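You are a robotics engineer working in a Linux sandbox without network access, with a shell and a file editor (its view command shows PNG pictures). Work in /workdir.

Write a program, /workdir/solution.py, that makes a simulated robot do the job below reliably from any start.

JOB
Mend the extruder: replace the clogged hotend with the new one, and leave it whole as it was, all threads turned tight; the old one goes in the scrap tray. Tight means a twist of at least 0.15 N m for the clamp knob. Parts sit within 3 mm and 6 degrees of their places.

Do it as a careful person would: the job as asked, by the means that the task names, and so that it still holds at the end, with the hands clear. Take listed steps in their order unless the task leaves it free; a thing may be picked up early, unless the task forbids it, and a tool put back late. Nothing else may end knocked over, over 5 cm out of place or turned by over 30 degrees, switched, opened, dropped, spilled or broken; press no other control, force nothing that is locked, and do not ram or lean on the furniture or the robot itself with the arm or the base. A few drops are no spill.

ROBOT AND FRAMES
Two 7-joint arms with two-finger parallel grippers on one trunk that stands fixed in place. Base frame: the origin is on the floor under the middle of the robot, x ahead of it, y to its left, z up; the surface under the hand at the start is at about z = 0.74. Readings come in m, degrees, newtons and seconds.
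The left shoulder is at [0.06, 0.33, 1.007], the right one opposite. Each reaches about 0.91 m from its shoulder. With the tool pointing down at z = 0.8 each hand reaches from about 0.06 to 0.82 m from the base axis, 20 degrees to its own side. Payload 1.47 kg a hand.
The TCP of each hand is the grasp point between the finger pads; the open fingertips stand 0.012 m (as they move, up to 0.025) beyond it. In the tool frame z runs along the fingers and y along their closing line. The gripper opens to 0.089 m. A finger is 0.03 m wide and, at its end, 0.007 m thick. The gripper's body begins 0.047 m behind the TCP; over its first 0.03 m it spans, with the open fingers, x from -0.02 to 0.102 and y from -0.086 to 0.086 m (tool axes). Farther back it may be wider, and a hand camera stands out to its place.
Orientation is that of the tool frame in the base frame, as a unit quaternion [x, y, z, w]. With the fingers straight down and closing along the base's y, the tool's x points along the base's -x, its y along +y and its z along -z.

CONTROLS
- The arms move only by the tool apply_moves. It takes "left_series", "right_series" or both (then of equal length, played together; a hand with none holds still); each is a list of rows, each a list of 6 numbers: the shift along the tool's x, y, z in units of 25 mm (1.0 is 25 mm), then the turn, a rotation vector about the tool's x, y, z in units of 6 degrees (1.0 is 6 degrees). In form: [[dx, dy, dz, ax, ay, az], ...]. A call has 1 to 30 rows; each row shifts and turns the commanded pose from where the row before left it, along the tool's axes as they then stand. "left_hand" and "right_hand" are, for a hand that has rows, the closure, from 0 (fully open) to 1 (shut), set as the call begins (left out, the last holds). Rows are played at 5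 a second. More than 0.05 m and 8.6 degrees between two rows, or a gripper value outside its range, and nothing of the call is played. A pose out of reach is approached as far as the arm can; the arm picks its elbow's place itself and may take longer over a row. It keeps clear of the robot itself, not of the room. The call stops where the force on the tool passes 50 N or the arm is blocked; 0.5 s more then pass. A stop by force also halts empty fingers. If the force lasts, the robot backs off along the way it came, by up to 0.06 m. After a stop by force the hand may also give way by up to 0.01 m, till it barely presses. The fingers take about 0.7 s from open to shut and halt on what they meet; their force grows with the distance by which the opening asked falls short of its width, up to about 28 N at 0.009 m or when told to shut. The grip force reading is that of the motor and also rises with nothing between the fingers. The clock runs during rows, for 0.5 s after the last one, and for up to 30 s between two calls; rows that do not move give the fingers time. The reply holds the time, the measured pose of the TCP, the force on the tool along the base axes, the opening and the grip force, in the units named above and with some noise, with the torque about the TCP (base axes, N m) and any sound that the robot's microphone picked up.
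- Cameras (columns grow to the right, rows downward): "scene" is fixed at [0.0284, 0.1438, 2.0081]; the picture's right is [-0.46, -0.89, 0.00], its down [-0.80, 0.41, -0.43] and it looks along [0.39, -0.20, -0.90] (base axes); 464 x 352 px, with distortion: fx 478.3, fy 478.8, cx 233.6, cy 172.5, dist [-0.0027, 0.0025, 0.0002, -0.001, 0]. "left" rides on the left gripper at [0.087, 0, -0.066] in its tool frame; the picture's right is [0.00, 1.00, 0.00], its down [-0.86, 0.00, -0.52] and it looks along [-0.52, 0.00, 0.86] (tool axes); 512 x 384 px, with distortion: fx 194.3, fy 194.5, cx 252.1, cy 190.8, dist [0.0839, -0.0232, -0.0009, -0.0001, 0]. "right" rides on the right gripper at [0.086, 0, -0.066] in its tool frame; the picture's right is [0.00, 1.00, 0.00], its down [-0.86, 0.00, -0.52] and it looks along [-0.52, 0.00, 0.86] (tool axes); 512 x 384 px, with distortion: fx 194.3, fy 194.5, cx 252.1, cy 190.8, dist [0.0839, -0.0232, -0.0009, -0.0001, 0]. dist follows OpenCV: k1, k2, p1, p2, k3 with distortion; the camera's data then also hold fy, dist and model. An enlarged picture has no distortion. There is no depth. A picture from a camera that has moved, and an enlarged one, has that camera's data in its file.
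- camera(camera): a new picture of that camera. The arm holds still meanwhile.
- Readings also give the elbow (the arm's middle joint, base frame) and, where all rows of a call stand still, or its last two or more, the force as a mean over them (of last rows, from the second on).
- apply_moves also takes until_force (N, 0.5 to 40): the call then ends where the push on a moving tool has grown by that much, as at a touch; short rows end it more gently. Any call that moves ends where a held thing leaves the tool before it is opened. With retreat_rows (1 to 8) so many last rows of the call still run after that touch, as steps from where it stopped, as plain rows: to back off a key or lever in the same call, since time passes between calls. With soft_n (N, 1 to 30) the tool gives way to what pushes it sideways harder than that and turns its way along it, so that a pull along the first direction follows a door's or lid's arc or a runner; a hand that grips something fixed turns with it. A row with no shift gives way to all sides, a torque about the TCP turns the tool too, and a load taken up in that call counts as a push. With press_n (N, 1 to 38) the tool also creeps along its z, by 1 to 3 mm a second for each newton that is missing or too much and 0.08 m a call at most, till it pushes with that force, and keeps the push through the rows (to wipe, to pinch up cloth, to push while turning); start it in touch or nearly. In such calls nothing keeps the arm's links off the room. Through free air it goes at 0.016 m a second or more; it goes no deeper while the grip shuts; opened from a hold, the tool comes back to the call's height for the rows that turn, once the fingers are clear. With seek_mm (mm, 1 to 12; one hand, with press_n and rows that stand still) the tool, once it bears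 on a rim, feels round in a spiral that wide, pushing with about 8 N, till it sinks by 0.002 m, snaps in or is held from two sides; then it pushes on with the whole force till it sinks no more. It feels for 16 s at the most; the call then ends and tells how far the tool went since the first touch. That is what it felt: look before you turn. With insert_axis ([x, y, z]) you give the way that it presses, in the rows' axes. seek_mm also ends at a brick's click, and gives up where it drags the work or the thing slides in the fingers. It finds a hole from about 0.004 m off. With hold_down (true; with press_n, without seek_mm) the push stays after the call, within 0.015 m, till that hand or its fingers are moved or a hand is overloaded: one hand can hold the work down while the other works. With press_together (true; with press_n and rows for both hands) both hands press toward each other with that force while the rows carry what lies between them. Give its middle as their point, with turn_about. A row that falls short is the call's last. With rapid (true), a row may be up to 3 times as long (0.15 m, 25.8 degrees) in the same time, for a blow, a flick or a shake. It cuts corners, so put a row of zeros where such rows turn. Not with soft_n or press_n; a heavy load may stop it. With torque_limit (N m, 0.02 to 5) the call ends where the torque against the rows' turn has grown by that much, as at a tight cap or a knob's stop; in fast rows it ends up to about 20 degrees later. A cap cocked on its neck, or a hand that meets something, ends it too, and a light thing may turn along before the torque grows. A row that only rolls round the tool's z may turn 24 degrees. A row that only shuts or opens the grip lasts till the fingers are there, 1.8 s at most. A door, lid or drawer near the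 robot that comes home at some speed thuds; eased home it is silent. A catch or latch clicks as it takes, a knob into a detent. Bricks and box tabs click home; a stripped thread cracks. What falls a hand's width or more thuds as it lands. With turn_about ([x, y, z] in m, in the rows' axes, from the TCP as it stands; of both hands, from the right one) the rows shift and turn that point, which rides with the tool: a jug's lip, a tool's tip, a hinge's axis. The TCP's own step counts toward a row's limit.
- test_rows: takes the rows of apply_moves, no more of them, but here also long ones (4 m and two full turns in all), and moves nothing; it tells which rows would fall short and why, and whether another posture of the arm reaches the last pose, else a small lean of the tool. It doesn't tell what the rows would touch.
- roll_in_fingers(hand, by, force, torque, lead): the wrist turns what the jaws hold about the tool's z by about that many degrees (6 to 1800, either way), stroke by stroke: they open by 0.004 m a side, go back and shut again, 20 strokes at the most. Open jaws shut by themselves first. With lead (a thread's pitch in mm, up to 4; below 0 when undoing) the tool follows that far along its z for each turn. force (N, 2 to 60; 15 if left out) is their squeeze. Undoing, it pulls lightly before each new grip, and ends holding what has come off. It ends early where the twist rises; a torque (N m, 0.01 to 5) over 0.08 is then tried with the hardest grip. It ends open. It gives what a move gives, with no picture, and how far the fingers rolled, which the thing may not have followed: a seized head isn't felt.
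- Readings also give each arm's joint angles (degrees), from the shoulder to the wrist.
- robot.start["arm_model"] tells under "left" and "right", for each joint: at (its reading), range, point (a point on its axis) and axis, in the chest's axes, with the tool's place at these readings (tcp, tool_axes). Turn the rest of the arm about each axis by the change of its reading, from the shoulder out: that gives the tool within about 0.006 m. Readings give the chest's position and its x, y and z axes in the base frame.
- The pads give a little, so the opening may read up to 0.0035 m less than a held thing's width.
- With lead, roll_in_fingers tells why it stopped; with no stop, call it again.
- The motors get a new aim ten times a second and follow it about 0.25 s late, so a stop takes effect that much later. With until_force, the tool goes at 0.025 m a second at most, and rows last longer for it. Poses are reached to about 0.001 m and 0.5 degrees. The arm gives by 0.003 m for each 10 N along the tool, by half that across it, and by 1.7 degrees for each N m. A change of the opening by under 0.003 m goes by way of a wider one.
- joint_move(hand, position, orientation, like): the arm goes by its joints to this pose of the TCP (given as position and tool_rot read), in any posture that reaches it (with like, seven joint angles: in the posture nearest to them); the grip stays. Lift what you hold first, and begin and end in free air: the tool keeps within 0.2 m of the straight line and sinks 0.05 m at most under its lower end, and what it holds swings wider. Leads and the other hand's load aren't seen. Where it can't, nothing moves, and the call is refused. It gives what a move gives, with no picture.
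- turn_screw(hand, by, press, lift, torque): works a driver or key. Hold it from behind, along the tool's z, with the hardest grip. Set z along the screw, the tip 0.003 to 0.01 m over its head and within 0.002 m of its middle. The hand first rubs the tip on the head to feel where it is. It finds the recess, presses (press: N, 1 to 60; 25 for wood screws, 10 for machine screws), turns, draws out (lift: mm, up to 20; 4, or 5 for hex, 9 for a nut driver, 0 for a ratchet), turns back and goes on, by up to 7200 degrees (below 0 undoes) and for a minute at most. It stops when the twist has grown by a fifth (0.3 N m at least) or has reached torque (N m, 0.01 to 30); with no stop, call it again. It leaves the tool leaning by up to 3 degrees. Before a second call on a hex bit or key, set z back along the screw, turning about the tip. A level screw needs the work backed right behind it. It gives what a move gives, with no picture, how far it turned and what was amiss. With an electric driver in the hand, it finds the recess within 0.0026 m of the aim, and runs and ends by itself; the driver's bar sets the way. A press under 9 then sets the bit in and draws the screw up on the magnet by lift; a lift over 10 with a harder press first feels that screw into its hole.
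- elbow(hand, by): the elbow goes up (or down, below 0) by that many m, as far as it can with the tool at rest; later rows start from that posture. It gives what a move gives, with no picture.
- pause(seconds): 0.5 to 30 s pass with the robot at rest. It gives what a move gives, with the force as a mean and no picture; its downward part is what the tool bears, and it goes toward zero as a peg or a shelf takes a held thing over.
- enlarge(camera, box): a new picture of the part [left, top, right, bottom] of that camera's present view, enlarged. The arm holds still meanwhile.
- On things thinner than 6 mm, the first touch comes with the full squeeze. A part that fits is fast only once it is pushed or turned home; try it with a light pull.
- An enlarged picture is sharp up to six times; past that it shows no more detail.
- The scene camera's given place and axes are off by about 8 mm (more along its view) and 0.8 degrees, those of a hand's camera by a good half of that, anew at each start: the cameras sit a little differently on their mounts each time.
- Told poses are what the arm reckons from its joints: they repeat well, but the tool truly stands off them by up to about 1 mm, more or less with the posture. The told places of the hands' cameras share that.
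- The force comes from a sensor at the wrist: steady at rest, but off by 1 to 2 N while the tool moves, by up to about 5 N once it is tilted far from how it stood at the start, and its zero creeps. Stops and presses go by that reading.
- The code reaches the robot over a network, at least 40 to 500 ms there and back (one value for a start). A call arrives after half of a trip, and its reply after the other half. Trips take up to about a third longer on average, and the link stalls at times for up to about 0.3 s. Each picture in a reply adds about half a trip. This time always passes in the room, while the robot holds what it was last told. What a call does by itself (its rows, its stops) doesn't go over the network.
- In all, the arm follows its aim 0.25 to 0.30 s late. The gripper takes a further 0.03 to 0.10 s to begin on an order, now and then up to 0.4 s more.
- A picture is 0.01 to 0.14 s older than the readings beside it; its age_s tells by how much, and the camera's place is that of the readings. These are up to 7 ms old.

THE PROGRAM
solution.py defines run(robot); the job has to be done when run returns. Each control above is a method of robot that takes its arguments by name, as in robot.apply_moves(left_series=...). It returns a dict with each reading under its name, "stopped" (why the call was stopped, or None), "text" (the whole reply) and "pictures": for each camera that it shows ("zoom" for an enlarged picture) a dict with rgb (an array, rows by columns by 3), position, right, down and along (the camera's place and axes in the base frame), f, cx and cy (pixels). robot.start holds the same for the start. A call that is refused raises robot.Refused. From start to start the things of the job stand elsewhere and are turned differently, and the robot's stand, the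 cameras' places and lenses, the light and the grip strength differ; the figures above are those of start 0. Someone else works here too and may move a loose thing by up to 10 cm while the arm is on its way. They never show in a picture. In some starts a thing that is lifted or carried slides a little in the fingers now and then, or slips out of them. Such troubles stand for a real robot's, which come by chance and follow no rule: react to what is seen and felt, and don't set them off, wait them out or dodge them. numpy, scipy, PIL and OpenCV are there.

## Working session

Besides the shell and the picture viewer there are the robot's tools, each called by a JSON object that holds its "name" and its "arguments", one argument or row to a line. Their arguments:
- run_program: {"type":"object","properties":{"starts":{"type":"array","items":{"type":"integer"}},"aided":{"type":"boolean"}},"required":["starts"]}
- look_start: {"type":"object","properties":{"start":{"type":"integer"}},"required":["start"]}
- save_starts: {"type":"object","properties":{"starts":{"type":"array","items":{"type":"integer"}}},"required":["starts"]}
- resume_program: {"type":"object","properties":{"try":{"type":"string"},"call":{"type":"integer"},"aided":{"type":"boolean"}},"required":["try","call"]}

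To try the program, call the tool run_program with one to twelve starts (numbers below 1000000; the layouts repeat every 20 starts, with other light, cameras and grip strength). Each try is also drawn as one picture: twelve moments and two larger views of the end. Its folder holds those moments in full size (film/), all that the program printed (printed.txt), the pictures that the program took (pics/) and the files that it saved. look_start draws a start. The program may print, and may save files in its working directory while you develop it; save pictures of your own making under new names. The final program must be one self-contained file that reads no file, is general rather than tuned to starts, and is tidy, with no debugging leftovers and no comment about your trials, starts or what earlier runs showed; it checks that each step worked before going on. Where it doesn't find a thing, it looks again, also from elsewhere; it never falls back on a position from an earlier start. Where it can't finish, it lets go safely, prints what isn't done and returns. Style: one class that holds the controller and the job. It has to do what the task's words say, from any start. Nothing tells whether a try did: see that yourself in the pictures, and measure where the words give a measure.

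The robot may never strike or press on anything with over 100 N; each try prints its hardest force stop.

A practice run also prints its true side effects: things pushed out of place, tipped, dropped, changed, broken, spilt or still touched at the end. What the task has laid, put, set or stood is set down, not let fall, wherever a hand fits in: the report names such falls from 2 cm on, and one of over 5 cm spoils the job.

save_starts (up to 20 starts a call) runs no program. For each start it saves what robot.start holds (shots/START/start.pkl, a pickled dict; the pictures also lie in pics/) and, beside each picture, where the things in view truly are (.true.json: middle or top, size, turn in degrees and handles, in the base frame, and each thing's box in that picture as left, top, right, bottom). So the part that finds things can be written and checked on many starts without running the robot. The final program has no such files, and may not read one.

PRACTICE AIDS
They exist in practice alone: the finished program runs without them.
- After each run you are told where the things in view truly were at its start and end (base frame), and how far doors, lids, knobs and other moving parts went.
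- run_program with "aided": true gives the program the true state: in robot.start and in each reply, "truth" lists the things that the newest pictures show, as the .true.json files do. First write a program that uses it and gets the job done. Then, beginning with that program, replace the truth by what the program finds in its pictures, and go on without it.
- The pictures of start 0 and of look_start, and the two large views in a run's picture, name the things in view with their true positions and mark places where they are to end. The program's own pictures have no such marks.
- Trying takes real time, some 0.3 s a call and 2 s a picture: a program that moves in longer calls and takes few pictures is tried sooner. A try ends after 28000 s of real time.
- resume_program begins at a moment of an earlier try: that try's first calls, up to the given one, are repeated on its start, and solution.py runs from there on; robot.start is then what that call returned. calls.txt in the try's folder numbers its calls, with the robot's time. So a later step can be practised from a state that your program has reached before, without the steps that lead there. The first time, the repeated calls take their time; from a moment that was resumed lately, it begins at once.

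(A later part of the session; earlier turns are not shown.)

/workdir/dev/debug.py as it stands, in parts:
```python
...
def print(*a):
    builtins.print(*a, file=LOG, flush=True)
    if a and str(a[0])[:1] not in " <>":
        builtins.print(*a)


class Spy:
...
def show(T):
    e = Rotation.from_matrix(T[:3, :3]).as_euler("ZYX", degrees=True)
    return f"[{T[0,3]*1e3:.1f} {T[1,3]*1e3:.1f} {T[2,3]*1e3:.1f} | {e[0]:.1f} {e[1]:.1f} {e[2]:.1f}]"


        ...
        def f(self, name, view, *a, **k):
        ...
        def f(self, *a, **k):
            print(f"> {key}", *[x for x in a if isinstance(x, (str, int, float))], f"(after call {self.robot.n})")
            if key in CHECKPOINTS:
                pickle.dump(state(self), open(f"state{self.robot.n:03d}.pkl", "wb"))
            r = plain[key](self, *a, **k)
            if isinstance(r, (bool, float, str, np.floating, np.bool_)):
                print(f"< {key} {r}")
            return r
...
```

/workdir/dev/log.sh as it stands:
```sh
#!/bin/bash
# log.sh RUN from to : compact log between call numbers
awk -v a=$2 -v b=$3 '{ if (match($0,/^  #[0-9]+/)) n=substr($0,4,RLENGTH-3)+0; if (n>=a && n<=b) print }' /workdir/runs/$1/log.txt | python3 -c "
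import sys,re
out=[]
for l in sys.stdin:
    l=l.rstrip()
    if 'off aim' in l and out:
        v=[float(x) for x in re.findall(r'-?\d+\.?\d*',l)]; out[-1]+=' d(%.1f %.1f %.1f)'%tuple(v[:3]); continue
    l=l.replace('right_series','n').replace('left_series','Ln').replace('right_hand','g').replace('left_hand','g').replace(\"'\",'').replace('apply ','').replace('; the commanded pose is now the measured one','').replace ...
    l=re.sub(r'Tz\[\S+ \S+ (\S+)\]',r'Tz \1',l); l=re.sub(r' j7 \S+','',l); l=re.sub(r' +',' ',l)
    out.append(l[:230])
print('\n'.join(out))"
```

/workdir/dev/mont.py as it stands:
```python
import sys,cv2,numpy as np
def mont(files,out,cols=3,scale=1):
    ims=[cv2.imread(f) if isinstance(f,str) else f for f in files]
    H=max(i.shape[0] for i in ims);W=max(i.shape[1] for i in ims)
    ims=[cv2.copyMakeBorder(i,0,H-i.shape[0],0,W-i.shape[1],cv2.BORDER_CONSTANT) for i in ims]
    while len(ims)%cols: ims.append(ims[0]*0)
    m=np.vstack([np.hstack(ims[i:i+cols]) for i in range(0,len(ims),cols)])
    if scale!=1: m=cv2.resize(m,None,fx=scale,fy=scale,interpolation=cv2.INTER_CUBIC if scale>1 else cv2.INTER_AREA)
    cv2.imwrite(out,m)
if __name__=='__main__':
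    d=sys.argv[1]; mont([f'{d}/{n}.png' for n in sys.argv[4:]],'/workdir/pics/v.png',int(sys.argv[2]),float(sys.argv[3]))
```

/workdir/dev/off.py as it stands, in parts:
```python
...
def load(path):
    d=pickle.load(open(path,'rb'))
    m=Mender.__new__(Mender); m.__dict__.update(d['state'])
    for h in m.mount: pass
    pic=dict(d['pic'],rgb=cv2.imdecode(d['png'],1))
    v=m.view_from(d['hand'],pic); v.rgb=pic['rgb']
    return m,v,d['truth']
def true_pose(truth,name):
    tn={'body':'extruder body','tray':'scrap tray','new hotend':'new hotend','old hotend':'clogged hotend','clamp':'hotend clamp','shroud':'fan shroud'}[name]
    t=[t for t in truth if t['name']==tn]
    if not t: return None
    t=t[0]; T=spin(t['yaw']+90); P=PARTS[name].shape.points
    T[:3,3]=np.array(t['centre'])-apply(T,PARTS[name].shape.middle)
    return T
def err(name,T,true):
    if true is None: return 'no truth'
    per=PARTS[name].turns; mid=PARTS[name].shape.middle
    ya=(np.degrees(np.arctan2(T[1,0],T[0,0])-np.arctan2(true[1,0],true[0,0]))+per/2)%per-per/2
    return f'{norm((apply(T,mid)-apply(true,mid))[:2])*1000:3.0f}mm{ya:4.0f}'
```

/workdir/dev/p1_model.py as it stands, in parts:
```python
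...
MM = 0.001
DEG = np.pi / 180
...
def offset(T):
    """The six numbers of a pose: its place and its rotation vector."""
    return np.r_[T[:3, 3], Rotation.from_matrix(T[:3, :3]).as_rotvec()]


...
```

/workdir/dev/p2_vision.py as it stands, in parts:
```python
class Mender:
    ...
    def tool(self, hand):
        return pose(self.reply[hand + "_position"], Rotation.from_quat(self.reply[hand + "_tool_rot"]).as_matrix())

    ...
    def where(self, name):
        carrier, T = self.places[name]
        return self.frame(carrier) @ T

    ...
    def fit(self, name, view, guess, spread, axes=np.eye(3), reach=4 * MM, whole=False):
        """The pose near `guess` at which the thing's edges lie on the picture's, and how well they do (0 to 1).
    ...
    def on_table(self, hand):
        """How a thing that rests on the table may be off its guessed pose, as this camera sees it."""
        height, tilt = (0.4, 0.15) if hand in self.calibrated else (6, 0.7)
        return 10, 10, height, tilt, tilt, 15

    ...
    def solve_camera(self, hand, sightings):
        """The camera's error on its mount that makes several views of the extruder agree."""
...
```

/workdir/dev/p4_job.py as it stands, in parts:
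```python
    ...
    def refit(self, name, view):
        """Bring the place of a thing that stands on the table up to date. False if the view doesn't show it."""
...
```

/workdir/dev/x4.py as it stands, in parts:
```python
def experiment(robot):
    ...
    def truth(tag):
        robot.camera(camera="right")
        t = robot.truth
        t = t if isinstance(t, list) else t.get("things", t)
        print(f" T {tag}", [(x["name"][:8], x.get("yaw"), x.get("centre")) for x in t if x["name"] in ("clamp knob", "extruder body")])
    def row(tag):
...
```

```bash
cd /workdir; for s in 2 3; do echo "== $s"; grep -E "^ [ETR] |STOP" runs/008_start$s/log.txt | sed 's/clamp kn/k/g; s/extruder/b/' | cut -c1-170; done
```

```text
== 2
 T start [('b', -97.0, [0.657, -0.17, 0.761]), ('k', -97.0, [0.648, -0.14, 0.787]), ('k', -97.0, [0.641, -0.197, 0.787])]
 E gripped yaw 177.9 aim 178.0 z 812.8/812.6 F [-0.3, 0.0, 0.6] Tz 0.01 gap 0.0229
 E press yaw 177.9 aim 178.0 z 812.8/812.6 F [-0.2, -0.1, 0.4] Tz 0.0 gap 0.0229
 E step yaw 175.9 aim 176.0 z 812.8/812.6 F [-0.5, 0.4, 0.3] Tz 0.06 gap 0.0229
 E step yaw 174.0 aim 174.0 z 812.7/812.6 F [0.1, -0.4, 0.1] Tz 0.05 gap 0.0229
 E step yaw 172.2 aim 172.0 z 812.7/812.6 F [-0.2, 0.1, 0.0] Tz 0.06 gap 0.0229
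 E step yaw 170.1 aim 170.0 z 812.7/812.6 F [-0.4, 0.1, 0.1] Tz 0.06 gap 0.0229
 E step yaw 168.1 aim 168.0 z 812.7/812.6 F [0.0, 0.1, 0.2] Tz 0.07 gap 0.0229
 E step yaw 166.2 aim 166.0 z 812.7/812.6 F [-0.3, 0.1, 0.3] Tz 0.08 gap 0.0229
 E step yaw 164.1 aim 164.0 z 812.7/812.6 F [0.0, 0.0, 0.3] Tz 0.05 gap 0.0229
 E step yaw 162.1 aim 162.0 z 812.7/812.6 F [-0.1, 0.0, -0.2] Tz 0.04 gap 0.0229
 E step yaw 160.2 aim 160.0 z 812.7/812.6 F [-0.7, 0.2, -0.2] Tz 0.04 gap 0.0229
 E step yaw 158.1 aim 158.0 z 812.6/812.6 F [-0.2, -0.9, 0.0] Tz 0.04 gap 0.0229
 E step yaw 156.0 aim 156.0 z 812.5/812.6 F [-0.3, -0.1, -0.2] Tz 0.05 gap 0.0229
 E step yaw 153.9 aim 154.0 z 812.5/812.6 F [-0.3, 0.5, -0.1] Tz 0.05 gap 0.0229
 T press 0 [('b', -116.0, [0.646, -0.171, 0.761]), ('k', -121.0, [0.648, -0.14, 0.787]), ('k', -116.0, [0.622, -0.192, 0.787])]
 E open yaw 153.9 aim 154.0 z 812.5/812.6 F [-0.6, -0.1, 0.0] Tz -0.01 gap 0.0356
 E gripped yaw 177.9 aim 178.0 z 812.6/812.6 F [-0.4, 0.3, 0.4] Tz 0.0 gap 0.0229
 E press yaw 177.9 aim 178.0 z 812.6/812.6 F [-0.6, 0.6, 0.4] Tz 0.0 gap 0.0229
 E press yaw 177.9 aim 178.0 z 812.6/810.7 F [-2.2, 0.0, 3.8] Tz 0.0 gap 0.0229
 E press yaw 177.9 aim 178.0 z 812.6/809.9 F [-2.7, 0.2, 5.4] Tz -0.02 gap 0.0229
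 E step yaw 176.3 aim 176.0 z 812.6/809.9 F [0.7, -0.2, 4.8] Tz 0.12 gap 0.0229
 E step yaw 174.2 aim 174.0 z 812.7/809.9 F [0.4, -0.4, 4.6] Tz 0.11 gap 0.0229
 E step yaw 172.2 aim 172.0 z 812.7/809.9 F [0.1, -0.5, 4.7] Tz 0.13 gap 0.0229
 E step yaw 170.2 aim 170.0 z 812.7/809.9 F [0.1, 0.3, 5.0] Tz 0.12 gap 0.0229
 E step yaw 168.2 aim 168.0 z 812.7/809.9 F [0.4, -0.5, 4.6] Tz 0.14 gap 0.0229
 E step yaw 166.1 aim 166.0 z 812.6/809.9 F [-0.6, -0.2, 5.1] Tz 0.07 gap 0.0229
 E step yaw 164.3 aim 164.0 z 812.6/809.9 F [0.1, -0.2, 5.1] Tz 0.08 gap 0.0229
 E step yaw 162.2 aim 162.0 z 812.6/809.9 F [1.3, -0.2, 4.7] Tz 0.11 gap 0.0229
 E step yaw 160.2 aim 160.0 z 812.6/809.9 F [0.0, -0.3, 5.8] Tz 0.11 gap 0.0229
 E step yaw 158.3 aim 158.0 z 812.6/809.9 F [-0.2, -0.4, 5.5] Tz 0.13 gap 0.0229
 E step yaw 156.1 aim 156.0 z 812.6/809.9 F [-0.3, 0.2, 5.0] Tz 0.15 gap 0.0229
 E step yaw 154.2 aim 154.0 z 812.5/809.9 F [1.3, -0.1, 3.1] Tz 0.09 gap 0.0229
 T press 6 [('b', -128.0, [0.641, -0.17, 0.761]), ('k', -142.0, [0.649, -0.14, 0.787]), ('k', -128.0, [0.613, -0.186, 0.787])]
 E open yaw 154.1 aim 154.0 z 809.8/809.9 F [-0.6, -0.2, 0.2] Tz 0.0 gap 0.0348
 E gripped yaw 177.9 aim 177.9 z 812.8/812.8 F [-0.4, 0.7, 0.1] Tz 0.0 gap 0.0224
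 E press yaw 177.9 aim 177.9 z 812.8/812.8 F [-0.3, 0.5, 0.1] Tz 0.0 gap 0.0224
 E press yaw 177.9 aim 177.9 z 813.0/808.8 F [-3.8, 0.0, 6.6] Tz -0.03 gap 0.0224
 E press yaw 177.9 aim 177.9 z 813.0/806.9 F [-4.1, -0.4, 9.5] Tz -0.03 gap 0.0224
 E press yaw 177.9 aim 177.9 z 813.0/806.0 F [-3.0, -0.4, 10.5] Tz -0.02 gap 0.0224
 E step yaw 176.2 aim 175.9 z 812.9/806.0 F [-3.5, -0.6, 10.5] Tz 0.07 gap 0.0224
 E step yaw 174.2 aim 173.9 z 812.5/806.0 F [-1.9, -0.8, 10.0] Tz 0.11 gap 0.0221
 E step yaw 172.3 aim 171.9 z 812.5/806.0 F [-1.0, -0.7, 8.2] Tz 0.13 gap 0.0221
 E step yaw 170.4 aim 169.9 z 812.4/806.0 F [0.9, 0.7, 7.6] Tz 0.14 gap 0.0221
 E step yaw 168.3 aim 167.9 z 812.4/806.0 F [-0.5, 0.0, 8.1] Tz 0.12 gap 0.0221
 E step yaw 166.4 aim 165.9 z 812.3/806.0 F [-1.2, -0.3, 8.5] Tz 0.13 gap 0.0221
 E step yaw 164.3 aim 163.9 z 812.3/806.0 F [-0.6, 0.1, 7.8] Tz 0.18 gap 0.0221
 E step yaw 162.4 aim 161.9 z 812.2/806.0 F [-0.9, -0.4, 7.7] Tz 0.14 gap 0.0221
 E step yaw 160.5 aim 159.9 z 812.2/806.0 F [-0.8, 0.0, 8.1] Tz 0.16 gap 0.0221
 E step yaw 158.2 aim 157.9 z 812.1/806.0 F [-0.5, -0.2, 7.5] Tz 0.18 gap 0.0221
 E step yaw 156.1 aim 155.9 z 812.1/806.0 F [-0.6, 0.0, 8.0] Tz 0.12 gap 0.0221
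 E step yaw 154.2 aim 153.9 z 812.1/806.0 F [-2.1, -0.4, 9.2] Tz 0.15 gap 0.0221
 T press 12 [('b', -138.0, [0.637, -0.168, 0.761]), ('k', -159.0, [0.65, -0.139, 0.787]), ('k', -138.0, [0.607, -0.178, 0.787])]
 E open yaw 154.0 aim 153.9 z 812.0/806.0 F [-0.5, -0.2, 0.0] Tz 0.0 gap 0.0351
 E gripped yaw 178.1 aim 177.9 z 812.8/812.6 F [-0.7, 0.2, 0.3] Tz 0.02 gap 0.0224
 E open yaw 178.1 aim 177.9 z 812.8/812.6 F [-1.0, -0.2, 0.2] Tz 0.01 gap 0.0356
== 3
 T start [('b', -153.0, [0.559, -0.193, 0.761]), ('k', -153.0, [0.579, -0.168, 0.787]), ('k', -153.0, [0.528, -0.195, 0.787])]
 E gripped yaw 177.4 aim 177.3 z 812.4/812.8 F [0.1, 0.6, 0.3] Tz 0.0 gap 0.0229
 E press yaw 177.4 aim 177.3 z 812.4/812.8 F [0.3, 0.6, 0.4] Tz 0.01 gap 0.0229
 E press yaw 177.3 aim 177.3 z 812.4/808.8 F [-3.1, -0.1, 8.0] Tz -0.01 gap 0.0229
 E press yaw 177.4 aim 177.3 z 812.1/804.8 F [-5.1, 0.5, 14.9] Tz -0.01 gap 0.0229
 E press yaw 177.2 aim 177.3 z 812.2/800.8 F [-6.7, -0.1, 21.5] Tz 0.0 gap 0.0229
 E press yaw 177.2 aim 177.3 z 810.0/797.8 F [-5.7, -0.5, 22.1] Tz 0.0 gap 0.0229
 E press yaw 177.2 aim 177.3 z 807.8/795.1 F [-4.7, -0.6, 22.1] Tz 0.0 gap 0.0229
 E press yaw 177.2 aim 177.3 z 805.5/792.4 F [-4.0, -0.6, 22.1] Tz 0.0 gap 0.0229
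 E press yaw 177.4 aim 177.3 z 803.3/789.7 F [-2.5, 0.3, 22.7] Tz 0.0 gap 0.0224
 E step yaw 175.6 aim 175.3 z 801.0/787.1 F [0.5, -0.1, 21.6] Tz 0.23 gap 0.0224
 E step yaw 174.0 aim 173.3 z 800.9/787.1 F [0.5, 0.7, 21.8] Tz 0.34 gap 0.0224
 E step yaw 171.9 aim 171.3 z 800.8/787.1 F [0.3, -1.0, 22.1] Tz 0.35 gap 0.0224
 E step yaw 169.9 aim 169.3 z 800.8/787.1 F [0.0, -1.0, 22.2] Tz 0.43 gap 0.0224
 E step yaw 168.2 aim 167.3 z 800.8/787.1 F [1.7, -0.7, 21.4] Tz 0.47 gap 0.0224
 E step yaw 166.2 aim 165.3 z 800.9/787.1 F [0.9, -0.5, 22.3] Tz 0.47 gap 0.0224
 E step yaw 164.1 aim 163.3 z 800.9/787.1 F [0.6, -1.2, 21.5] Tz 0.43 gap 0.0224
 E step yaw 162.2 aim 161.3 z 801.1/787.1 F [1.6, -0.9, 21.0] Tz 0.43 gap 0.0224
 E step yaw 160.1 aim 159.3 z 801.1/787.1 F [0.6, -1.9, 21.8] Tz 0.48 gap 0.0224
 E step yaw 158.0 aim 157.3 z 801.1/787.1 F [1.5, -1.3, 21.2] Tz 0.41 gap 0.0224
 E step yaw 155.7 aim 155.3 z 801.1/787.1 F [0.9, -1.8, 21.5] Tz 0.44 gap 0.0224
 E step yaw 154.2 aim 153.3 z 801.1/787.1 F [1.1, -1.8, 22.2] Tz 0.42 gap 0.0224
 E step yaw 152.0 aim 151.3 z 801.1/787.1 F [-0.2, -2.0, 22.7] Tz 0.43 gap 0.0224
 E step yaw 149.6 aim 149.3 z 801.1/787.1 F [-0.7, -1.5, 23.1] Tz 0.35 gap 0.0224
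 E step yaw 148.0 aim 147.3 z 800.8/787.1 F [0.7, -1.8, 21.9] Tz 0.39 gap 0.022
 E step yaw 146.0 aim 145.3 z 800.8/787.1 F [0.9, -1.6, 21.2] Tz 0.46 gap 0.022
 E step yaw 144.0 aim 143.3 z 800.8/787.1 F [0.3, -2.1, 21.9] Tz 0.37 gap 0.022
 E step yaw 141.7 aim 141.3 z 800.8/787.1 F [0.1, -2.9, 22.5] Tz 0.36 gap 0.022
 E step yaw 140.2 aim 139.3 z 801.1/787.1 F [0.1, -1.9, 23.2] Tz 0.35 gap 0.022
 E step yaw 138.1 aim 137.3 z 801.1/787.1 F [-1.5, -1.3, 23.4] Tz 0.33 gap 0.022
 E step yaw 136.0 aim 135.3 z 801.1/787.1 F [0.9, -2.9, 22.9] Tz 0.33 gap 0.022
 E step yaw 133.8 aim 133.3 z 801.1/787.1 F [1.0, -1.6, 20.7] Tz 0.4 gap 0.022
 E step yaw 132.2 aim 131.3 z 801.1/787.1 F [0.1, -1.7, 22.3] Tz 0.38 gap 0.022
 E step yaw 129.9 aim 129.3 z 801.1/787.1 F [1.2, -1.4, 21.6] Tz 0.47 gap 0.022
 E step yaw 127.6 aim 127.3 z 801.1/787.1 F [2.2, -1.6, 20.9] Tz 0.32 gap 0.022
 E step yaw 126.0 aim 125.3 z 801.1/787.1 F [-0.3, -2.2, 22.5] Tz 0.36 gap 0.0216
 E step yaw 123.9 aim 123.3 z 801.0/787.1 F [-0.3, -1.6, 22.5] Tz 0.45 gap 0.0216
 E step yaw 122.2 aim 121.3 z 801.0/787.1 F [-0.1, -1.5, 22.2] Tz 0.47 gap 0.0216
 E step yaw 120.1 aim 119.3 z 801.0/787.1 F [-0.6, -1.8, 22.8] Tz 0.41 gap 0.0216
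 E step yaw 118.0 aim 117.3 z 801.0/787.1 F [-0.7, -1.3, 22.6] Tz 0.47 gap 0.0216
 E step yaw 115.8 aim 115.3 z 801.0/787.1 F [-1.7, -1.8, 24.0] Tz 0.36 gap 0.0216
 E step yaw 114.1 aim 113.3 z 801.0/787.1 F [-2.1, -1.5, 24.4] Tz 0.51 gap 0.0216
 E step yaw 111.9 aim 111.3 z 801.0/787.1 F [1.5, -1.3, 21.4] Tz 0.47 gap 0.0216
 E step yaw 110.1 aim 109.3 z 801.0/787.1 F [-0.3, -0.9, 22.4] Tz 0.47 gap 0.022
 E step yaw 108.1 aim 107.3 z 801.0/787.1 F [-0.4, -1.8, 22.6] Tz 0.43 gap 0.022
 E step yaw 105.8 aim 105.3 z 801.0/787.1 F [-0.3, -1.7, 21.6] Tz 0.4 gap 0.022
 E step yaw 104.1 aim 103.3 z 801.0/787.1 F [-0.4, -1.8, 22.5] Tz 0.52 gap 0.022
 E step yaw 102.0 aim 101.3 z 801.0/787.1 F [-0.5, -1.6, 23.0] Tz 0.47 gap 0.022
 E step yaw 99.8 aim 99.3 z 800.8/787.1 F [-2.2, -1.6, 23.7] Tz 0.48 gap 0.022
 E step yaw 98.2 aim 97.3 z 800.8/787.1 F [-0.5, -2.0, 22.9] Tz 0.45 gap 0.022
 E step yaw 96.2 aim 95.3 z 800.8/787.1 F [-2.8, -1.8, 23.4] Tz 0.45 gap 0.022
 E step yaw 94.1 aim 93.3 z 800.8/787.1 F [-0.6, -1.5, 22.6] Tz 0.47 gap 0.022
 E step yaw 91.8 aim 91.3 z 800.7/787.1 F [-3.3, -1.1, 23.4] Tz 0.35 gap 0.022
 E step yaw 89.9 aim 89.3 z 800.8/787.1 F [-1.7, -1.2, 22.4] Tz 0.47 gap 0.022
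 E step yaw 88.1 aim 87.3 z 800.7/787.1 F [-1.2, -1.6, 22.8] Tz 0.42 gap 0.022
 T hard [('b', 151.0, [0.554, -0.161, 0.761]), ('k', 137.0, [0.585, -0.164, 0.787]), ('k', 152.0, [0.534, -0.137, 0.787])]
 E open yaw 87.7 aim 87.3 z 800.6/787.1 F [0.0, 0.0, 0.1] Tz 0.0 gap 0.0348
 E gripped yaw 177.4 aim 177.5 z 813.1/812.9 F [0.4, 0.4, 0.4] Tz 0.04 gap 0.0224
 E press yaw 177.5 aim 177.5 z 813.1/812.9 F [0.0, -0.4, 0.5] Tz 0.02 gap 0.0224
 E press yaw 177.5 aim 177.5 z 812.7/808.9 F [-2.5, -1.2, 7.2] Tz 0.05 gap 0.0224
 E press yaw 177.5 aim 177.5 z 812.6/804.9 F [-4.5, -1.5, 14.5] Tz 0.05 gap 0.0224
 E press yaw 177.5 aim 177.5 z 812.3/800.9 F [-5.8, -0.7, 20.6] Tz 0.05 gap 0.0224
 E press yaw 177.5 aim 177.5 z 810.5/797.7 F [-5.5, -1.0, 22.3] Tz 0.05 gap 0.0224
 E press yaw 177.4 aim 177.5 z 809.0/795.1 F [-4.8, -1.3, 23.2] Tz 0.08 gap 0.022
 E press yaw 177.4 aim 177.5 z 808.9/792.8 F [-5.7, -1.8, 26.7] Tz 0.11 gap 0.022
 E press yaw 177.5 aim 177.5 z 808.8/791.6 F [-5.4, -0.9, 27.6] Tz 0.08 gap 0.022
 E step yaw 178.8 aim 179.5 z 808.7/790.9 F [-5.9, -0.5, 29.1] Tz -0.26 gap 0.022
 E step yaw -179.5 aim -178.5 z 808.6/790.9 F [-2.3, -0.8, 27.4] Tz -0.35 gap 0.022
 E step yaw -177.6 aim -176.5 z 808.7/790.9 F [-2.5, -1.3, 27.9] Tz -0.4 gap 0.022
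 E step yaw -175.5 aim -174.5 z 808.7/790.9 F [1.0, 0.2, 26.3] Tz -0.49 gap 0.022
 E step yaw -173.8 aim -172.5 z 808.7/790.9 F [1.6, -0.2, 25.9] Tz -0.52 gap 0.022
 E step yaw -171.5 aim -170.5 z 808.5/790.9 F [2.9, -0.5, 25.5] Tz -0.45 gap 0.022
 E step yaw -169.6 aim -168.5 z 808.5/790.9 F [3.1, -0.2, 25.3] Tz -0.51 gap 0.022
 E step yaw -167.7 aim -166.5 z 808.7/790.9 F [1.2, 0.4, 26.2] Tz -0.52 gap 0.022
 E step yaw -165.6 aim -164.5 z 808.7/790.9 F [0.3, 0.2, 25.7] Tz -0.5 gap 0.022
 E step yaw -163.6 aim -162.5 z 808.7/790.9 F [2.3, 1.5, 25.8] Tz -0.49 gap 0.022
 E step yaw -161.7 aim -160.5 z 808.8/790.9 F [1.7, 1.6, 25.8] Tz -0.52 gap 0.022
 E step yaw -159.4 aim -158.5 z 808.8/790.9 F [1.5, 1.3, 26.8] Tz -0.37 gap 0.022
 E step yaw -157.8 aim -156.5 z 808.8/790.9 F [3.2, 0.8, 25.3] Tz -0.48 gap 0.022
 E step yaw -155.5 aim -154.5 z 808.8/790.9 F [2.1, 1.3, 25.9] Tz -0.56 gap 0.022
 E step yaw -153.8 aim -152.5 z 808.8/790.9 F [2.6, 1.2, 25.7] Tz -0.45 gap 0.022
 E step yaw -151.5 aim -150.5 z 808.8/790.9 F [1.9, 1.5, 25.8] Tz -0.5 gap 0.022
 E step yaw -149.7 aim -148.5 z 808.8/790.9 F [1.7, 1.2, 26.1] Tz -0.51 gap 0.022
 E step yaw -147.5 aim -146.5 z 809.0/790.9 F [2.9, 1.2, 25.0] Tz -0.41 gap 0.022
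 E step yaw -145.8 aim -144.5 z 809.1/790.9 F [2.6, 1.2, 25.6] Tz -0.47 gap 0.022
 E step yaw -143.4 aim -142.5 z 809.1/790.9 F [2.3, 1.1, 25.4] Tz -0.5 gap 0.022
 E step yaw -141.7 aim -140.5 z 808.8/790.9 F [1.8, 0.7, 26.5] Tz -0.47 gap 0.0224
 E step yaw -139.3 aim -138.5 z 808.8/790.9 F [2.7, 2.5, 25.7] Tz -0.47 gap 0.0224
 E step yaw -137.6 aim -136.5 z 808.9/790.9 F [1.3, 1.4, 26.5] Tz -0.46 gap 0.0224
 E step yaw -135.4 aim -134.5 z 808.9/790.9 F [2.5, 1.4, 25.7] Tz -0.53 gap 0.0224
 E step yaw -133.6 aim -132.5 z 809.0/790.9 F [3.5, 1.8, 24.8] Tz -0.52 gap 0.0224
 T undone [('b', -172.0, [0.564, -0.181, 0.761]), ('k', 178.0, [0.591, -0.165, 0.787]), ('k', -169.0, [0.534, -0.173, 0.787])]
 E open yaw -133.2 aim -132.5 z 809.0/790.9 F [0.2, -0.2, 0.0] Tz 0.0 gap 0.0352
```

```bash
cd /workdir; dev/log.sh 008_start1 0 22
```

```text
> survey (after call 0)
> spot right body (after call 0)
 search(1.1s) body #2: edge 0.75 cover 0.76 [630.7 -267.3 738.4 | -70.4 0.1 0.5]
< spot True
> spot left tray (after call 2)
 search(0.4s) tray #4: edge 0.81 cover 0.90 [575.1 41.3 729.6 | 0.1 0.8 0.9]
< spot True
> spot left new hotend (after call 4)
 search(0.5s) new hotend #6: edge 0.73 cover 0.93 [573.6 -165.4 726.0 | -61.6 0.3 -0.3]
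< spot True
> calibrate right (after call 6)
 #7 t7 {Ln: 16} p[350.2 420.0 1049.9] F[0.2 -0.2 0.1] Tz 0.0 gap88.8/0.0 d(0.2 0.0 -0.1)
 #8 t10 {g: 0.0 n: 11} p[625.3 -282.7 859.3] F[0.1 0.2 0.3] Tz 0.0 gap88.8/0.0 d(-0.3 0.5 -0.7)
 fit(0.1s) body #9: edge 0.69 cover 0.85 [628.8 -268.8 736.2 | -71.4 0.2 0.6]
 fit(0.1s) body #9: edge 0.89 cover 0.87 [627.4 -268.9 737.2 | -70.1 0.7 0.6]
 #11 t13 {g: 0.0 rapid: True n: 8} p[623.8 -263.1 837.0] F[0.1 0.1 0.2] Tz -0.01 gap88.8/0.0 d(-0.4 -0.6 -1.0)
 fit(0.1s) body #12: edge 0.34 cover 0.73 [628.4 -271.8 742.8 | -73.1 0.3 0.1]
 search(0.7s) body #12: edge 0.92 cover 0.79 [625.2 -274.2 736.4 | -70.0 0.1 -1.1]
 fit(0.1s) body #12: edge 0.95 cover 0.83 [624.9 -274.3 736.0 | -69.9 -0.1 -1.5]
 #14 t16 {g: 0.0 rapid: True n: 8} p[647.6 -277.5 837.6] F[-0.2 0.2 -0.1] Tz -0.01 gap88.8/0.0 d(-0.4 -0.1 -0.4)
 fit(0.1s) body #15: edge 0.82 cover 0.80 [629.7 -276.4 736.9 | -69.7 -0.2 -0.5]
 fit(0.1s) body #15: edge 0.82 cover 0.81 [631.0 -275.6 737.9 | -70.4 -0.2 -0.1]
 #17 t19 {g: 0.0 rapid: True n: 8} p[638.2 -297.4 859.4] F[0.2 0.0 0.3] Tz -0.01 gap88.8/0.0 d(-0.1 -0.4 -0.6)
 fit(0.1s) body #18: edge 0.68 cover 0.89 [632.3 -272.2 735.8 | -69.8 0.1 -0.2]
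 fit(0.1s) body #18: edge 0.88 cover 0.89 [632.1 -271.8 736.1 | -70.0 -0.4 -0.5]
> solve_camera right (after call 19)
< solve_camera 0.0016767985622129326
 #20 t24 {g: 0.0 rapid: True n: 20} p[623.9 -288.6 860.2] F[0.1 0.2 0.0] Tz 0.0 gap88.8/0.0 d(0.0 -0.1 0.2)
 fit(0.1s) body #21: edge 0.87 cover 0.86 [628.0 -269.2 736.0 | -70.2 -0.1 0.4]
 fit(0.1s) body #21: edge 0.87 cover 0.86 [628.0 -269.2 736.1 | -70.2 -0.0 0.5]
```

```bash
cd /workdir; cat dev/off.py; ls runs/008_start1/*.pkl | head -40; grep -h -o "gap[0-9.]*/2[0-9].0\|gap[0-9.]*/3[0-9].0" runs/007_start*/log.txt runs/008_start*/log.txt | sed 's/.*\///' | sort | uniq -c; for r in runs/007_start* runs/008_start*; do echo $r $(grep -h -o "gap22.[0-9]/[0-9.]*" $r/log.txt | sed 's/.*\///' | sort -n | tail -1); done
```

```text
import pickle,json,time,sys,glob,os
src=lambda *f:''.join(open('/workdir/dev/'+x).read() for x in f)
exec(src('p1_model.py','p2_vision.py','p3_motion.py','p4_job.py'))
_d=src('debug.py'); exec(_d[_d.index('def show'):_d.index('def instrument')])
sys.path.insert(0,'/workdir/dev')
from mont import mont
def load(path):
    d=pickle.load(open(path,'rb'))
    m=Mender.__new__(Mender); m.__dict__.update(d['state'])
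    for h in m.mount: pass
    pic=dict(d['pic'],rgb=cv2.imdecode(d['png'],1))
    v=m.view_from(d['hand'],pic); v.rgb=pic['rgb']
    return m,v,d['truth']
def true_pose(truth,name):
    tn={'body':'extruder body','tray':'scrap tray','new hotend':'new hotend','old hotend':'clogged hotend','clamp':'hotend clamp','shroud':'fan shroud'}[name]
    t=[t for t in truth if t['name']==tn]
    if not t: return None
    t=t[0]; T=spin(t['yaw']+90); P=PARTS[name].shape.points
    T[:3,3]=np.array(t['centre'])-apply(T,PARTS[name].shape.middle)
    return T
def err(name,T,true):
    if true is None: return 'no truth'
    per=PARTS[name].turns; mid=PARTS[name].shape.middle
    ya=(np.degrees(np.arctan2(T[1,0],T[0,0])-np.arctan2(true[1,0],true[0,0]))+per/2)%per-per/2
    return f'{norm((apply(T,mid)-apply(true,mid))[:2])*1000:3.0f}mm{ya:4.0f}'
runs/008_start1/v000l.pkl
runs/008_start1/v000r.pkl
runs/008_start1/v001r.pkl
runs/008_start1/v002r.pkl
runs/008_start1/v003l.pkl
runs/008_start1/v004l.pkl
runs/008_start1/v005l.pkl
runs/008_start1/v006l.pkl
runs/008_start1/v009r.pkl
runs/008_start1/v010r.pkl
runs/008_start1/v012r.pkl
runs/008_start1/v013r.pkl
runs/008_start1/v015r.pkl
runs/008_start1/v016r.pkl
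runs/008_start1/v018r.pkl
runs/008_start1/v019r.pkl
runs/008_start1/v021r.pkl
runs/008_start1/v022r.pkl
runs/008_start1/v024r.pkl
runs/008_start1/v025r.pkl
runs/008_start1/v027r.pkl
runs/008_start1/v028r.pkl
runs/008_start1/v030r.pkl
runs/008_start1/v031r.pkl
runs/008_start1/v033r.pkl
runs/008_start1/v034r.pkl
runs/008_start1/v036r.pkl
runs/008_start1/v037r.pkl
runs/008_start1/v039r.pkl
runs/008_start1/v040r.pkl
runs/008_start1/v042r.pkl
runs/008_start1/v043r.pkl
     45 27.0
    386 28.0
      3 29.0
runs/007_start0
runs/007_start3 28.0
runs/007_start7 28.0
runs/007_start9 29.0
runs/008_start0
runs/008_start1
runs/008_start2 29.0
runs/008_start3 29.0
```

```bash
cd /workdir; cat > dev/t5.py <<'EOF'
from off import *
for run,ns in (('008_start1',(9,12,15,18)),('008_start1',(21,24,27,30)),('008_start2',(9,12,15,18)),('008_start3',(9,12,15,18)),('007_start7',None),('007_start9',None)):
    if ns is None:
        import re
        ns=sorted({int(x) for x in re.findall(r'body #(\d+)',open(f'/workdir/runs/{run}/log.txt').read().split('> calibrate')[1].split('solve_camera')[0])})
    L=[load(f'/workdir/runs/{run}/v{n:03d}r.pkl') for n in ns]
    m=L[-1][0]; views=[v for _,v,_ in L]; truth=L[-1][2]
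    fits=[]
    for mm,v,_ in L:
        mm.refit('body',v); fits.append(mm.fit('body',v,mm.where('body'),mm.on_table('right')))
    for it in range(4):
        r=m.solve_camera('right',list(zip(views,fits)))
        print(run,it,round(r*1e3,2),np.round(offset(m.error['right'])/([MM]*3+[DEG]*3),2),show(m.where('body')),err('body',m.where('body'),true_pose(truth,'body')),[round(f.edge,2) for f in fits])
        for v in views: v.T=v.told@m.error['right']
        fits=[m.fit('body',v,m.where('body'),m.on_table('right'),reach=2*MM) for v in views]
EOF
cd dev; python3 t5.py
```

```text
008_start1 0 1.68 [-2.68  2.63 -2.83  0.36 -0.32  0.1 ] [628.8 -272.7 739.7 | -70.3 0.0 0.0]   0mm  -0 [np.float64(0.89), np.float64(0.95), np.float64(0.82), np.float64(0.88)]
008_start1 1 1.62 [-2.78  2.97 -2.74  0.47 -0.29  0.11] [628.8 -272.7 739.7 | -70.3 0.0 0.0]   0mm  -0 [np.float64(0.88), np.float64(0.93), np.float64(0.83), np.float64(0.88)]
008_start1 2 1.59 [-2.81  3.   -2.74  0.48 -0.28  0.13] [628.8 -272.7 739.7 | -70.3 0.0 0.0]   0mm  -0 [np.float64(0.89), np.float64(0.94), np.float64(0.83), np.float64(0.89)]
008_start1 3 1.56 [-2.84  3.06 -2.72  0.5  -0.27  0.13] [628.8 -272.7 739.7 | -70.3 0.0 0.0]   0mm  -0 [np.float64(0.88), np.float64(0.94), np.float64(0.83), np.float64(0.88)]
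008_start1 0 2.01 [-3.75  2.02 -3.21  0.16  0.03  0.01] [628.8 -272.7 739.7 | -70.1 0.0 0.0]   0mm  -0 [np.float64(0.87), np.float64(0.92), np.float64(0.87), np.float64(0.88)]
008_start1 1 2.0 [-3.9   2.17 -3.19  0.21  0.08 -0.01] [628.8 -272.7 739.7 | -70.1 0.0 0.0]   0mm  -0 [np.float64(0.87), np.float64(0.9), np.float64(0.86), np.float64(0.88)]
008_start1 2 1.98 [-3.92  2.21 -3.17  0.22  0.09 -0.02] [628.8 -272.7 739.7 | -70.1 0.0 0.0]   0mm  -0 [np.float64(0.87), np.float64(0.93), np.float64(0.87), np.float64(0.9)]
008_start1 3 1.97 [-3.87  2.24 -3.17  0.23  0.07 -0.02] [628.8 -272.7 739.7 | -70.1 0.0 0.0]   0mm  -0 [np.float64(0.87), np.float64(0.92), np.float64(0.86), np.float64(0.88)]
008_start2 0 1.43 [ 2.12  1.01  5.03 -0.04 -0.11  0.33] [644.6 -168.0 739.7 | -7.0 0.0 0.0]   0mm  -0 [np.float64(0.79), np.float64(0.86), np.float64(0.83), np.float64(0.88)]
008_start2 1 1.29 [ 2.18  1.3   5.12  0.04 -0.14  0.39] [644.6 -168.0 739.7 | -7.1 0.0 0.0]   1mm  -0 [np.float64(0.87), np.float64(0.87), np.float64(0.82), np.float64(0.89)]
008_start2 2 1.29 [ 2.15  1.37  5.09  0.06 -0.12  0.38] [644.6 -168.0 739.7 | -7.1 0.0 0.0]   1mm  -0 [np.float64(0.88), np.float64(0.87), np.float64(0.82), np.float64(0.88)]
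008_start2 3 1.3 [ 2.15  1.33  5.08  0.05 -0.12  0.39] [644.6 -168.0 739.7 | -7.1 0.0 0.0]   1mm  -0 [np.float64(0.88), np.float64(0.87), np.float64(0.83), np.float64(0.9)]
008_start3 0 0.66 [ 1.91  0.18 -3.12  0.34  0.02 -0.23] [553.5 -181.1 739.7 | -62.5 0.0 0.0]   1mm   1 [np.float64(0.88), np.float64(0.95), np.float64(0.91), np.float64(0.81)]
008_start3 1 0.68 [ 1.99  0.36 -3.12  0.4  -0.01 -0.27] [553.5 -181.1 739.7 | -62.4 0.0 0.0]   1mm   1 [np.float64(0.88), np.float64(0.93), np.float64(0.93), np.float64(0.85)]
008_start3 2 0.62 [ 2.03  0.45 -3.14  0.42 -0.03 -0.28] [553.5 -181.1 739.7 | -62.4 0.0 0.0]   1mm   1 [np.float64(0.88), np.float64(0.95), np.float64(0.93), np.float64(0.84)]
008_start3 3 0.65 [ 2.01  0.42 -3.12  0.41 -0.02 -0.27] [553.5 -181.1 739.7 | -62.4 0.0 0.0]   1mm   1 [np.float64(0.87), np.float64(0.94), np.float64(0.94), np.float64(0.85)]
007_start7 0 0.5 [-0.63 -1.61  1.78  0.25 -0.52 -0.17] [617.2 -165.8 739.7 | 63.2 0.0 0.0]   1mm   0 [np.float64(0.81), np.float64(0.91), np.float64(0.89), np.float64(0.94)]
007_start7 1 0.36 [-0.32 -1.52  1.82  0.28 -0.63 -0.17] [617.2 -165.8 739.7 | 63.2 0.0 0.0]   1mm   0 [np.float64(0.86), np.float64(0.91), np.float64(0.86), np.float64(0.94)]
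007_start7 2 0.39 [-0.27 -1.51  1.81  0.28 -0.65 -0.17] [617.2 -165.8 739.7 | 63.2 0.0 0.0]   1mm   0 [np.float64(0.84), np.float64(0.91), np.float64(0.84), np.float64(0.95)]
007_start7 3 0.37 [-0.2  -1.51  1.84  0.28 -0.67 -0.16] [617.2 -165.8 739.7 | 63.2 0.0 0.0]   1mm   0 [np.float64(0.86), np.float64(0.91), np.float64(0.84), np.float64(0.94)]
007_start9 0 1.55 [-0.35  0.45 -4.03  0.69 -0.05 -0.04] [705.4 -133.4 739.7 | 0.7 0.0 0.0]   2mm  -0 [np.float64(0.71), np.float64(0.87), np.float64(0.8), np.float64(0.87)]
007_start9 1 1.67 [-0.29  0.63 -4.03  0.76 -0.06 -0.06] [705.4 -133.4 739.7 | 0.7 0.0 0.0]   2mm  -0 [np.float64(0.7), np.float64(0.87), np.float64(0.8), np.float64(0.86)]
007_start9 2 1.7 [-0.29  0.67 -4.04  0.77 -0.06 -0.06] [705.4 -133.4 739.7 | 0.7 0.0 0.0]   2mm  -0 [np.float64(0.71), np.float64(0.87), np.float64(0.81), np.float64(0.87)]
007_start9 3 1.61 [-0.31  0.67 -4.03  0.77 -0.06 -0.06] [705.4 -133.4 739.7 | 0.7 0.0 0.0]   2mm  -0 [np.float64(0.71), np.float64(0.88), np.float64(0.82), np.float64(0.87)]
```

```bash
cd /workdir/dev; cat > t5.py <<'EOF'
from off import *
for run,ns in (('008_start1',(9,12,15,18)),('008_start1',(21,24,27,30)),('008_start1',(33,36,39,42)),('008_start2',(9,12,15,18)),('008_start3',(9,12,15,18)),('007_start9',None)):
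    if ns is None:
        import re
        ns=sorted({int(x) for x in re.findall(r'body #(\d+)',open(f'/workdir/runs/{run}/log.txt').read().split('> calibrate')[1].split('solve_camera')[0])})
    L=[load(f'/workdir/runs/{run}/v{n:03d}r.pkl') for n in ns]
    m=L[-1][0]; views=[v for _,v,_ in L]; truth=L[-1][2]
    fits=[]
    for mm,v,_ in L:
        mm.refit('body',v); fits.append(mm.fit('body',v,mm.where('body'),mm.on_table('right')))
    r=m.solve_camera('right',list(zip(views,fits)))
    print(run,round(r*1e3,2),np.round(offset(m.error['right'])/([MM]*3+[DEG]*3),2))
    for (mm,v,_),f,n in zip(L,fits,ns):
        v.T=v.told@m.error['right']
        f=m.fit('body',v,m.where('body'),m.on_table('right'),reach=2*MM)
        pic=pickle.load(open(f'/workdir/runs/{run}/v{n:03d}r.pkl','rb'))['pic']
        print('   ',np.round(f.change/([MM]*3+[DEG]*3),2),'cam-vs-tool',np.round(offset(inv(mm.tool('right')@mm.mount['right'].T)@v.told)/([MM]*3+[DEG]*3),2),pic.get('age_s'),mm.reply['right_joint angles'])
EOF
python3 t5.py
```

```text
008_start1 1.68 [-2.68  2.63 -2.83  0.36 -0.32  0.1 ]
    [-0.17 -0.01  0.6   0.66 -0.16  0.03] cam-vs-tool [ 0.26 -0.75 -0.18 -0.05 -0.02  0.05] 0.014 [-29.9, 31.5, 40.9, 101.1, -24.1, 56.7, 175.5]
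    [-0.    0.04 -0.23 -0.74  1.2   0.12] cam-vs-tool [ 1.18 -0.48 -0.18 -0.19 -0.07  0.  ] 0.045 [-38.2, 41.2, 55.0, 100.8, -39.0, 59.3, 96.4]
    [ 0.83  0.59  1.37  0.03 -0.18 -0.26] cam-vs-tool [ 1.56  0.17  0.27 -0.21 -0.21 -0.04] 0.033 [-43.0, 53.4, 65.9, 93.5, -51.9, 68.5, 10.6]
    [ 0.02 -0.13 -0.23 -0.42  0.63  0.05] cam-vs-tool [ 0.27  0.27  0.27  0.03 -0.09 -0.01] 0.017 [-50.8, 60.8, 78.7, 94.5, -61.0, 77.9, -76.5]
008_start1 2.01 [-3.75  2.02 -3.21  0.16  0.03  0.01]
    [ 0.15 -0.07 -0.09  0.07 -0.32 -0.09] cam-vs-tool [ 0.18 -0.44  0.11  0.02  0.03  0.06] 0.015 [-30.0, 30.7, 40.0, 101.6, -23.0, 56.3, 174.7]
    [-0.17  0.04 -0.01 -0.59  1.51  0.21] cam-vs-tool [ 1.25 -0.51 -0.09 -0.28  0.01  0.04] 0.042 [-36.8, 39.9, 53.0, 100.8, -37.0, 58.7, 95.2]
    [ 0.98  0.61  1.64 -0.15 -0.11 -0.22] cam-vs-tool [ 1.66  0.58  0.47 -0.13 -0.18 -0.04] 0.029 [-42.5, 52.7, 64.9, 93.5, -50.9, 67.9, 10.0]
    [-0.14  0.13 -0.   -0.63  0.23  0.03] cam-vs-tool [ 0.54  0.12  0.75 -0.08 -0.08  0.06] 0.016 [-50.6, 60.0, 77.9, 94.5, -60.0, 77.1, -77.1]
008_start1 1.81 [-3.05  2.1  -3.13  0.21 -0.13 -0.34]
    [-0.1  -0.07  0.13 -0.26 -0.48 -0.15] cam-vs-tool [ 0.1  -0.37 -0.11 -0.08  0.03 -0.01] 0.021 [-29.1, 30.2, 38.9, 101.9, -22.5, 55.9, 174.2]
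    [ 0.11 -0.05  0.1  -0.18  1.41  0.06] cam-vs-tool [ 1.09 -0.66  0.12 -0.23 -0.01  0.04] 0.018 [-37.2, 40.1, 53.5, 101.0, -37.5, 58.4, 95.5]
    [ 0.73  0.68  1.43 -0.04 -0.1  -0.3 ] cam-vs-tool [ 1.2   0.39  0.43 -0.18 -0.06 -0.03] 0.032 [-42.4, 53.0, 65.1, 93.1, -51.1, 68.5, 10.1]
    [ 0.03 -0.06 -0.04 -0.64  0.42  0.05] cam-vs-tool [ 0.45  0.38  0.98 -0.07 -0.07  0.03] 0.019 [-50.5, 59.8, 77.7, 94.5, -59.9, 77.1, -77.1]
008_start2 1.43 [ 2.12  1.01  5.03 -0.04 -0.11  0.33]
    [ 0.47  0.11 -1.09  0.97 -0.59 -0.22] cam-vs-tool [ 0.12  0.07  0.1   0.01 -0.01  0.11] 0.037 [-125.7, -46.6, 125.0, 87.9, 40.3, 67.2, 136.4]
    [ 0.07 -0.21  0.28  0.82  0.37  0.1 ] cam-vs-tool [-0.6  -0.21 -0.11  0.03 -0.01  0.07] 0.026 [-133.6, -41.0, 141.1, 89.9, 28.8, 59.2, 54.6]
    [-0.02 -0.06  0.18 -0.4   0.81 -0.28] cam-vs-tool [-0.03 -0.75 -0.35 -0.01 -0.02  0.05] 0.041 [-142.0, -45.5, 147.6, 79.2, 25.4, 62.7, -33.2]
    [-0.18  0.32  0.13 -0.08  0.08  0.15] cam-vs-tool [ 0.48 -0.69 -0.44  0.01 -0.11 -0.04] 0.041 [-141.7, -40.1, 147.6, 84.3, 23.1, 62.2, -124.2]
008_start3 0.66 [ 1.91  0.18 -3.12  0.34  0.02 -0.23]
    [-0.04 -0.11 -0.11 -0.11  0.24 -0.13] cam-vs-tool [-0.64 -0.1  -0.44  0.03 -0.07  0.01] 0.1 [-109.6, -29.4, 118.4, 114.6, 31.9, 54.9, 137.7]
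    [ 0.02  0.08  0.09  0.26  0.54 -0.04] cam-vs-tool [-1.01 -0.36 -0.35  0.07  0.02 -0.  ] 0.092 [-122.5, -24.0, 137.0, 115.7, 21.5, 48.5, 57.3]
    [0.08 0.11 0.34 0.21 0.2  0.2 ] cam-vs-tool [-0.32 -0.72 -0.47  0.09 -0.01  0.03] 0.075 [-137.6, -24.5, 151.7, 110.4, 14.8, 48.7, -29.4]
    [ 0.26  0.22  0.58 -0.29 -0.16 -0.03] cam-vs-tool [ 0.4   0.19 -0.31  0.03  0.    0.02] 0.097 [-137.4, -18.8, 149.9, 114.5, 12.4, 49.6, -120.0]
007_start9 1.55 [-0.35  0.45 -4.03  0.69 -0.05 -0.04]
    [ 0.97  0.29 -1.31  0.49 -0.67 -0.17] cam-vs-tool [ 0.38  0.32  0.23 -0.05 -0.1  -0.07] 0.131 [-136.7, -58.5, 128.8, 62.9, 43.0, 76.4, 141.2]
    [ 0.02 -0.03  0.09  0.26  0.4   0.07] cam-vs-tool [ 0.2   0.78  0.56 -0.01  0.05  0.08] 0.119 [-140.5, -56.4, 141.6, 62.7, 33.1, 71.1, 57.0]
    [-0.09  0.01  0.48 -0.48  0.9  -0.2 ] cam-vs-tool [-0.73  0.32  0.41 -0.11 -0.    0.1 ] 0.109 [-148.2, -62.9, 146.0, 47.5, 30.6, 76.3, -30.1]
    [-0.07  0.17  0.05 -0.34 -0.02  0.1 ] cam-vs-tool [-0.35  0.15  0.18 -0.01 -0.06  0.09] 0.11 [-146.5, -56.0, 145.1, 57.5, 29.7, 74.2, -123.2]
```

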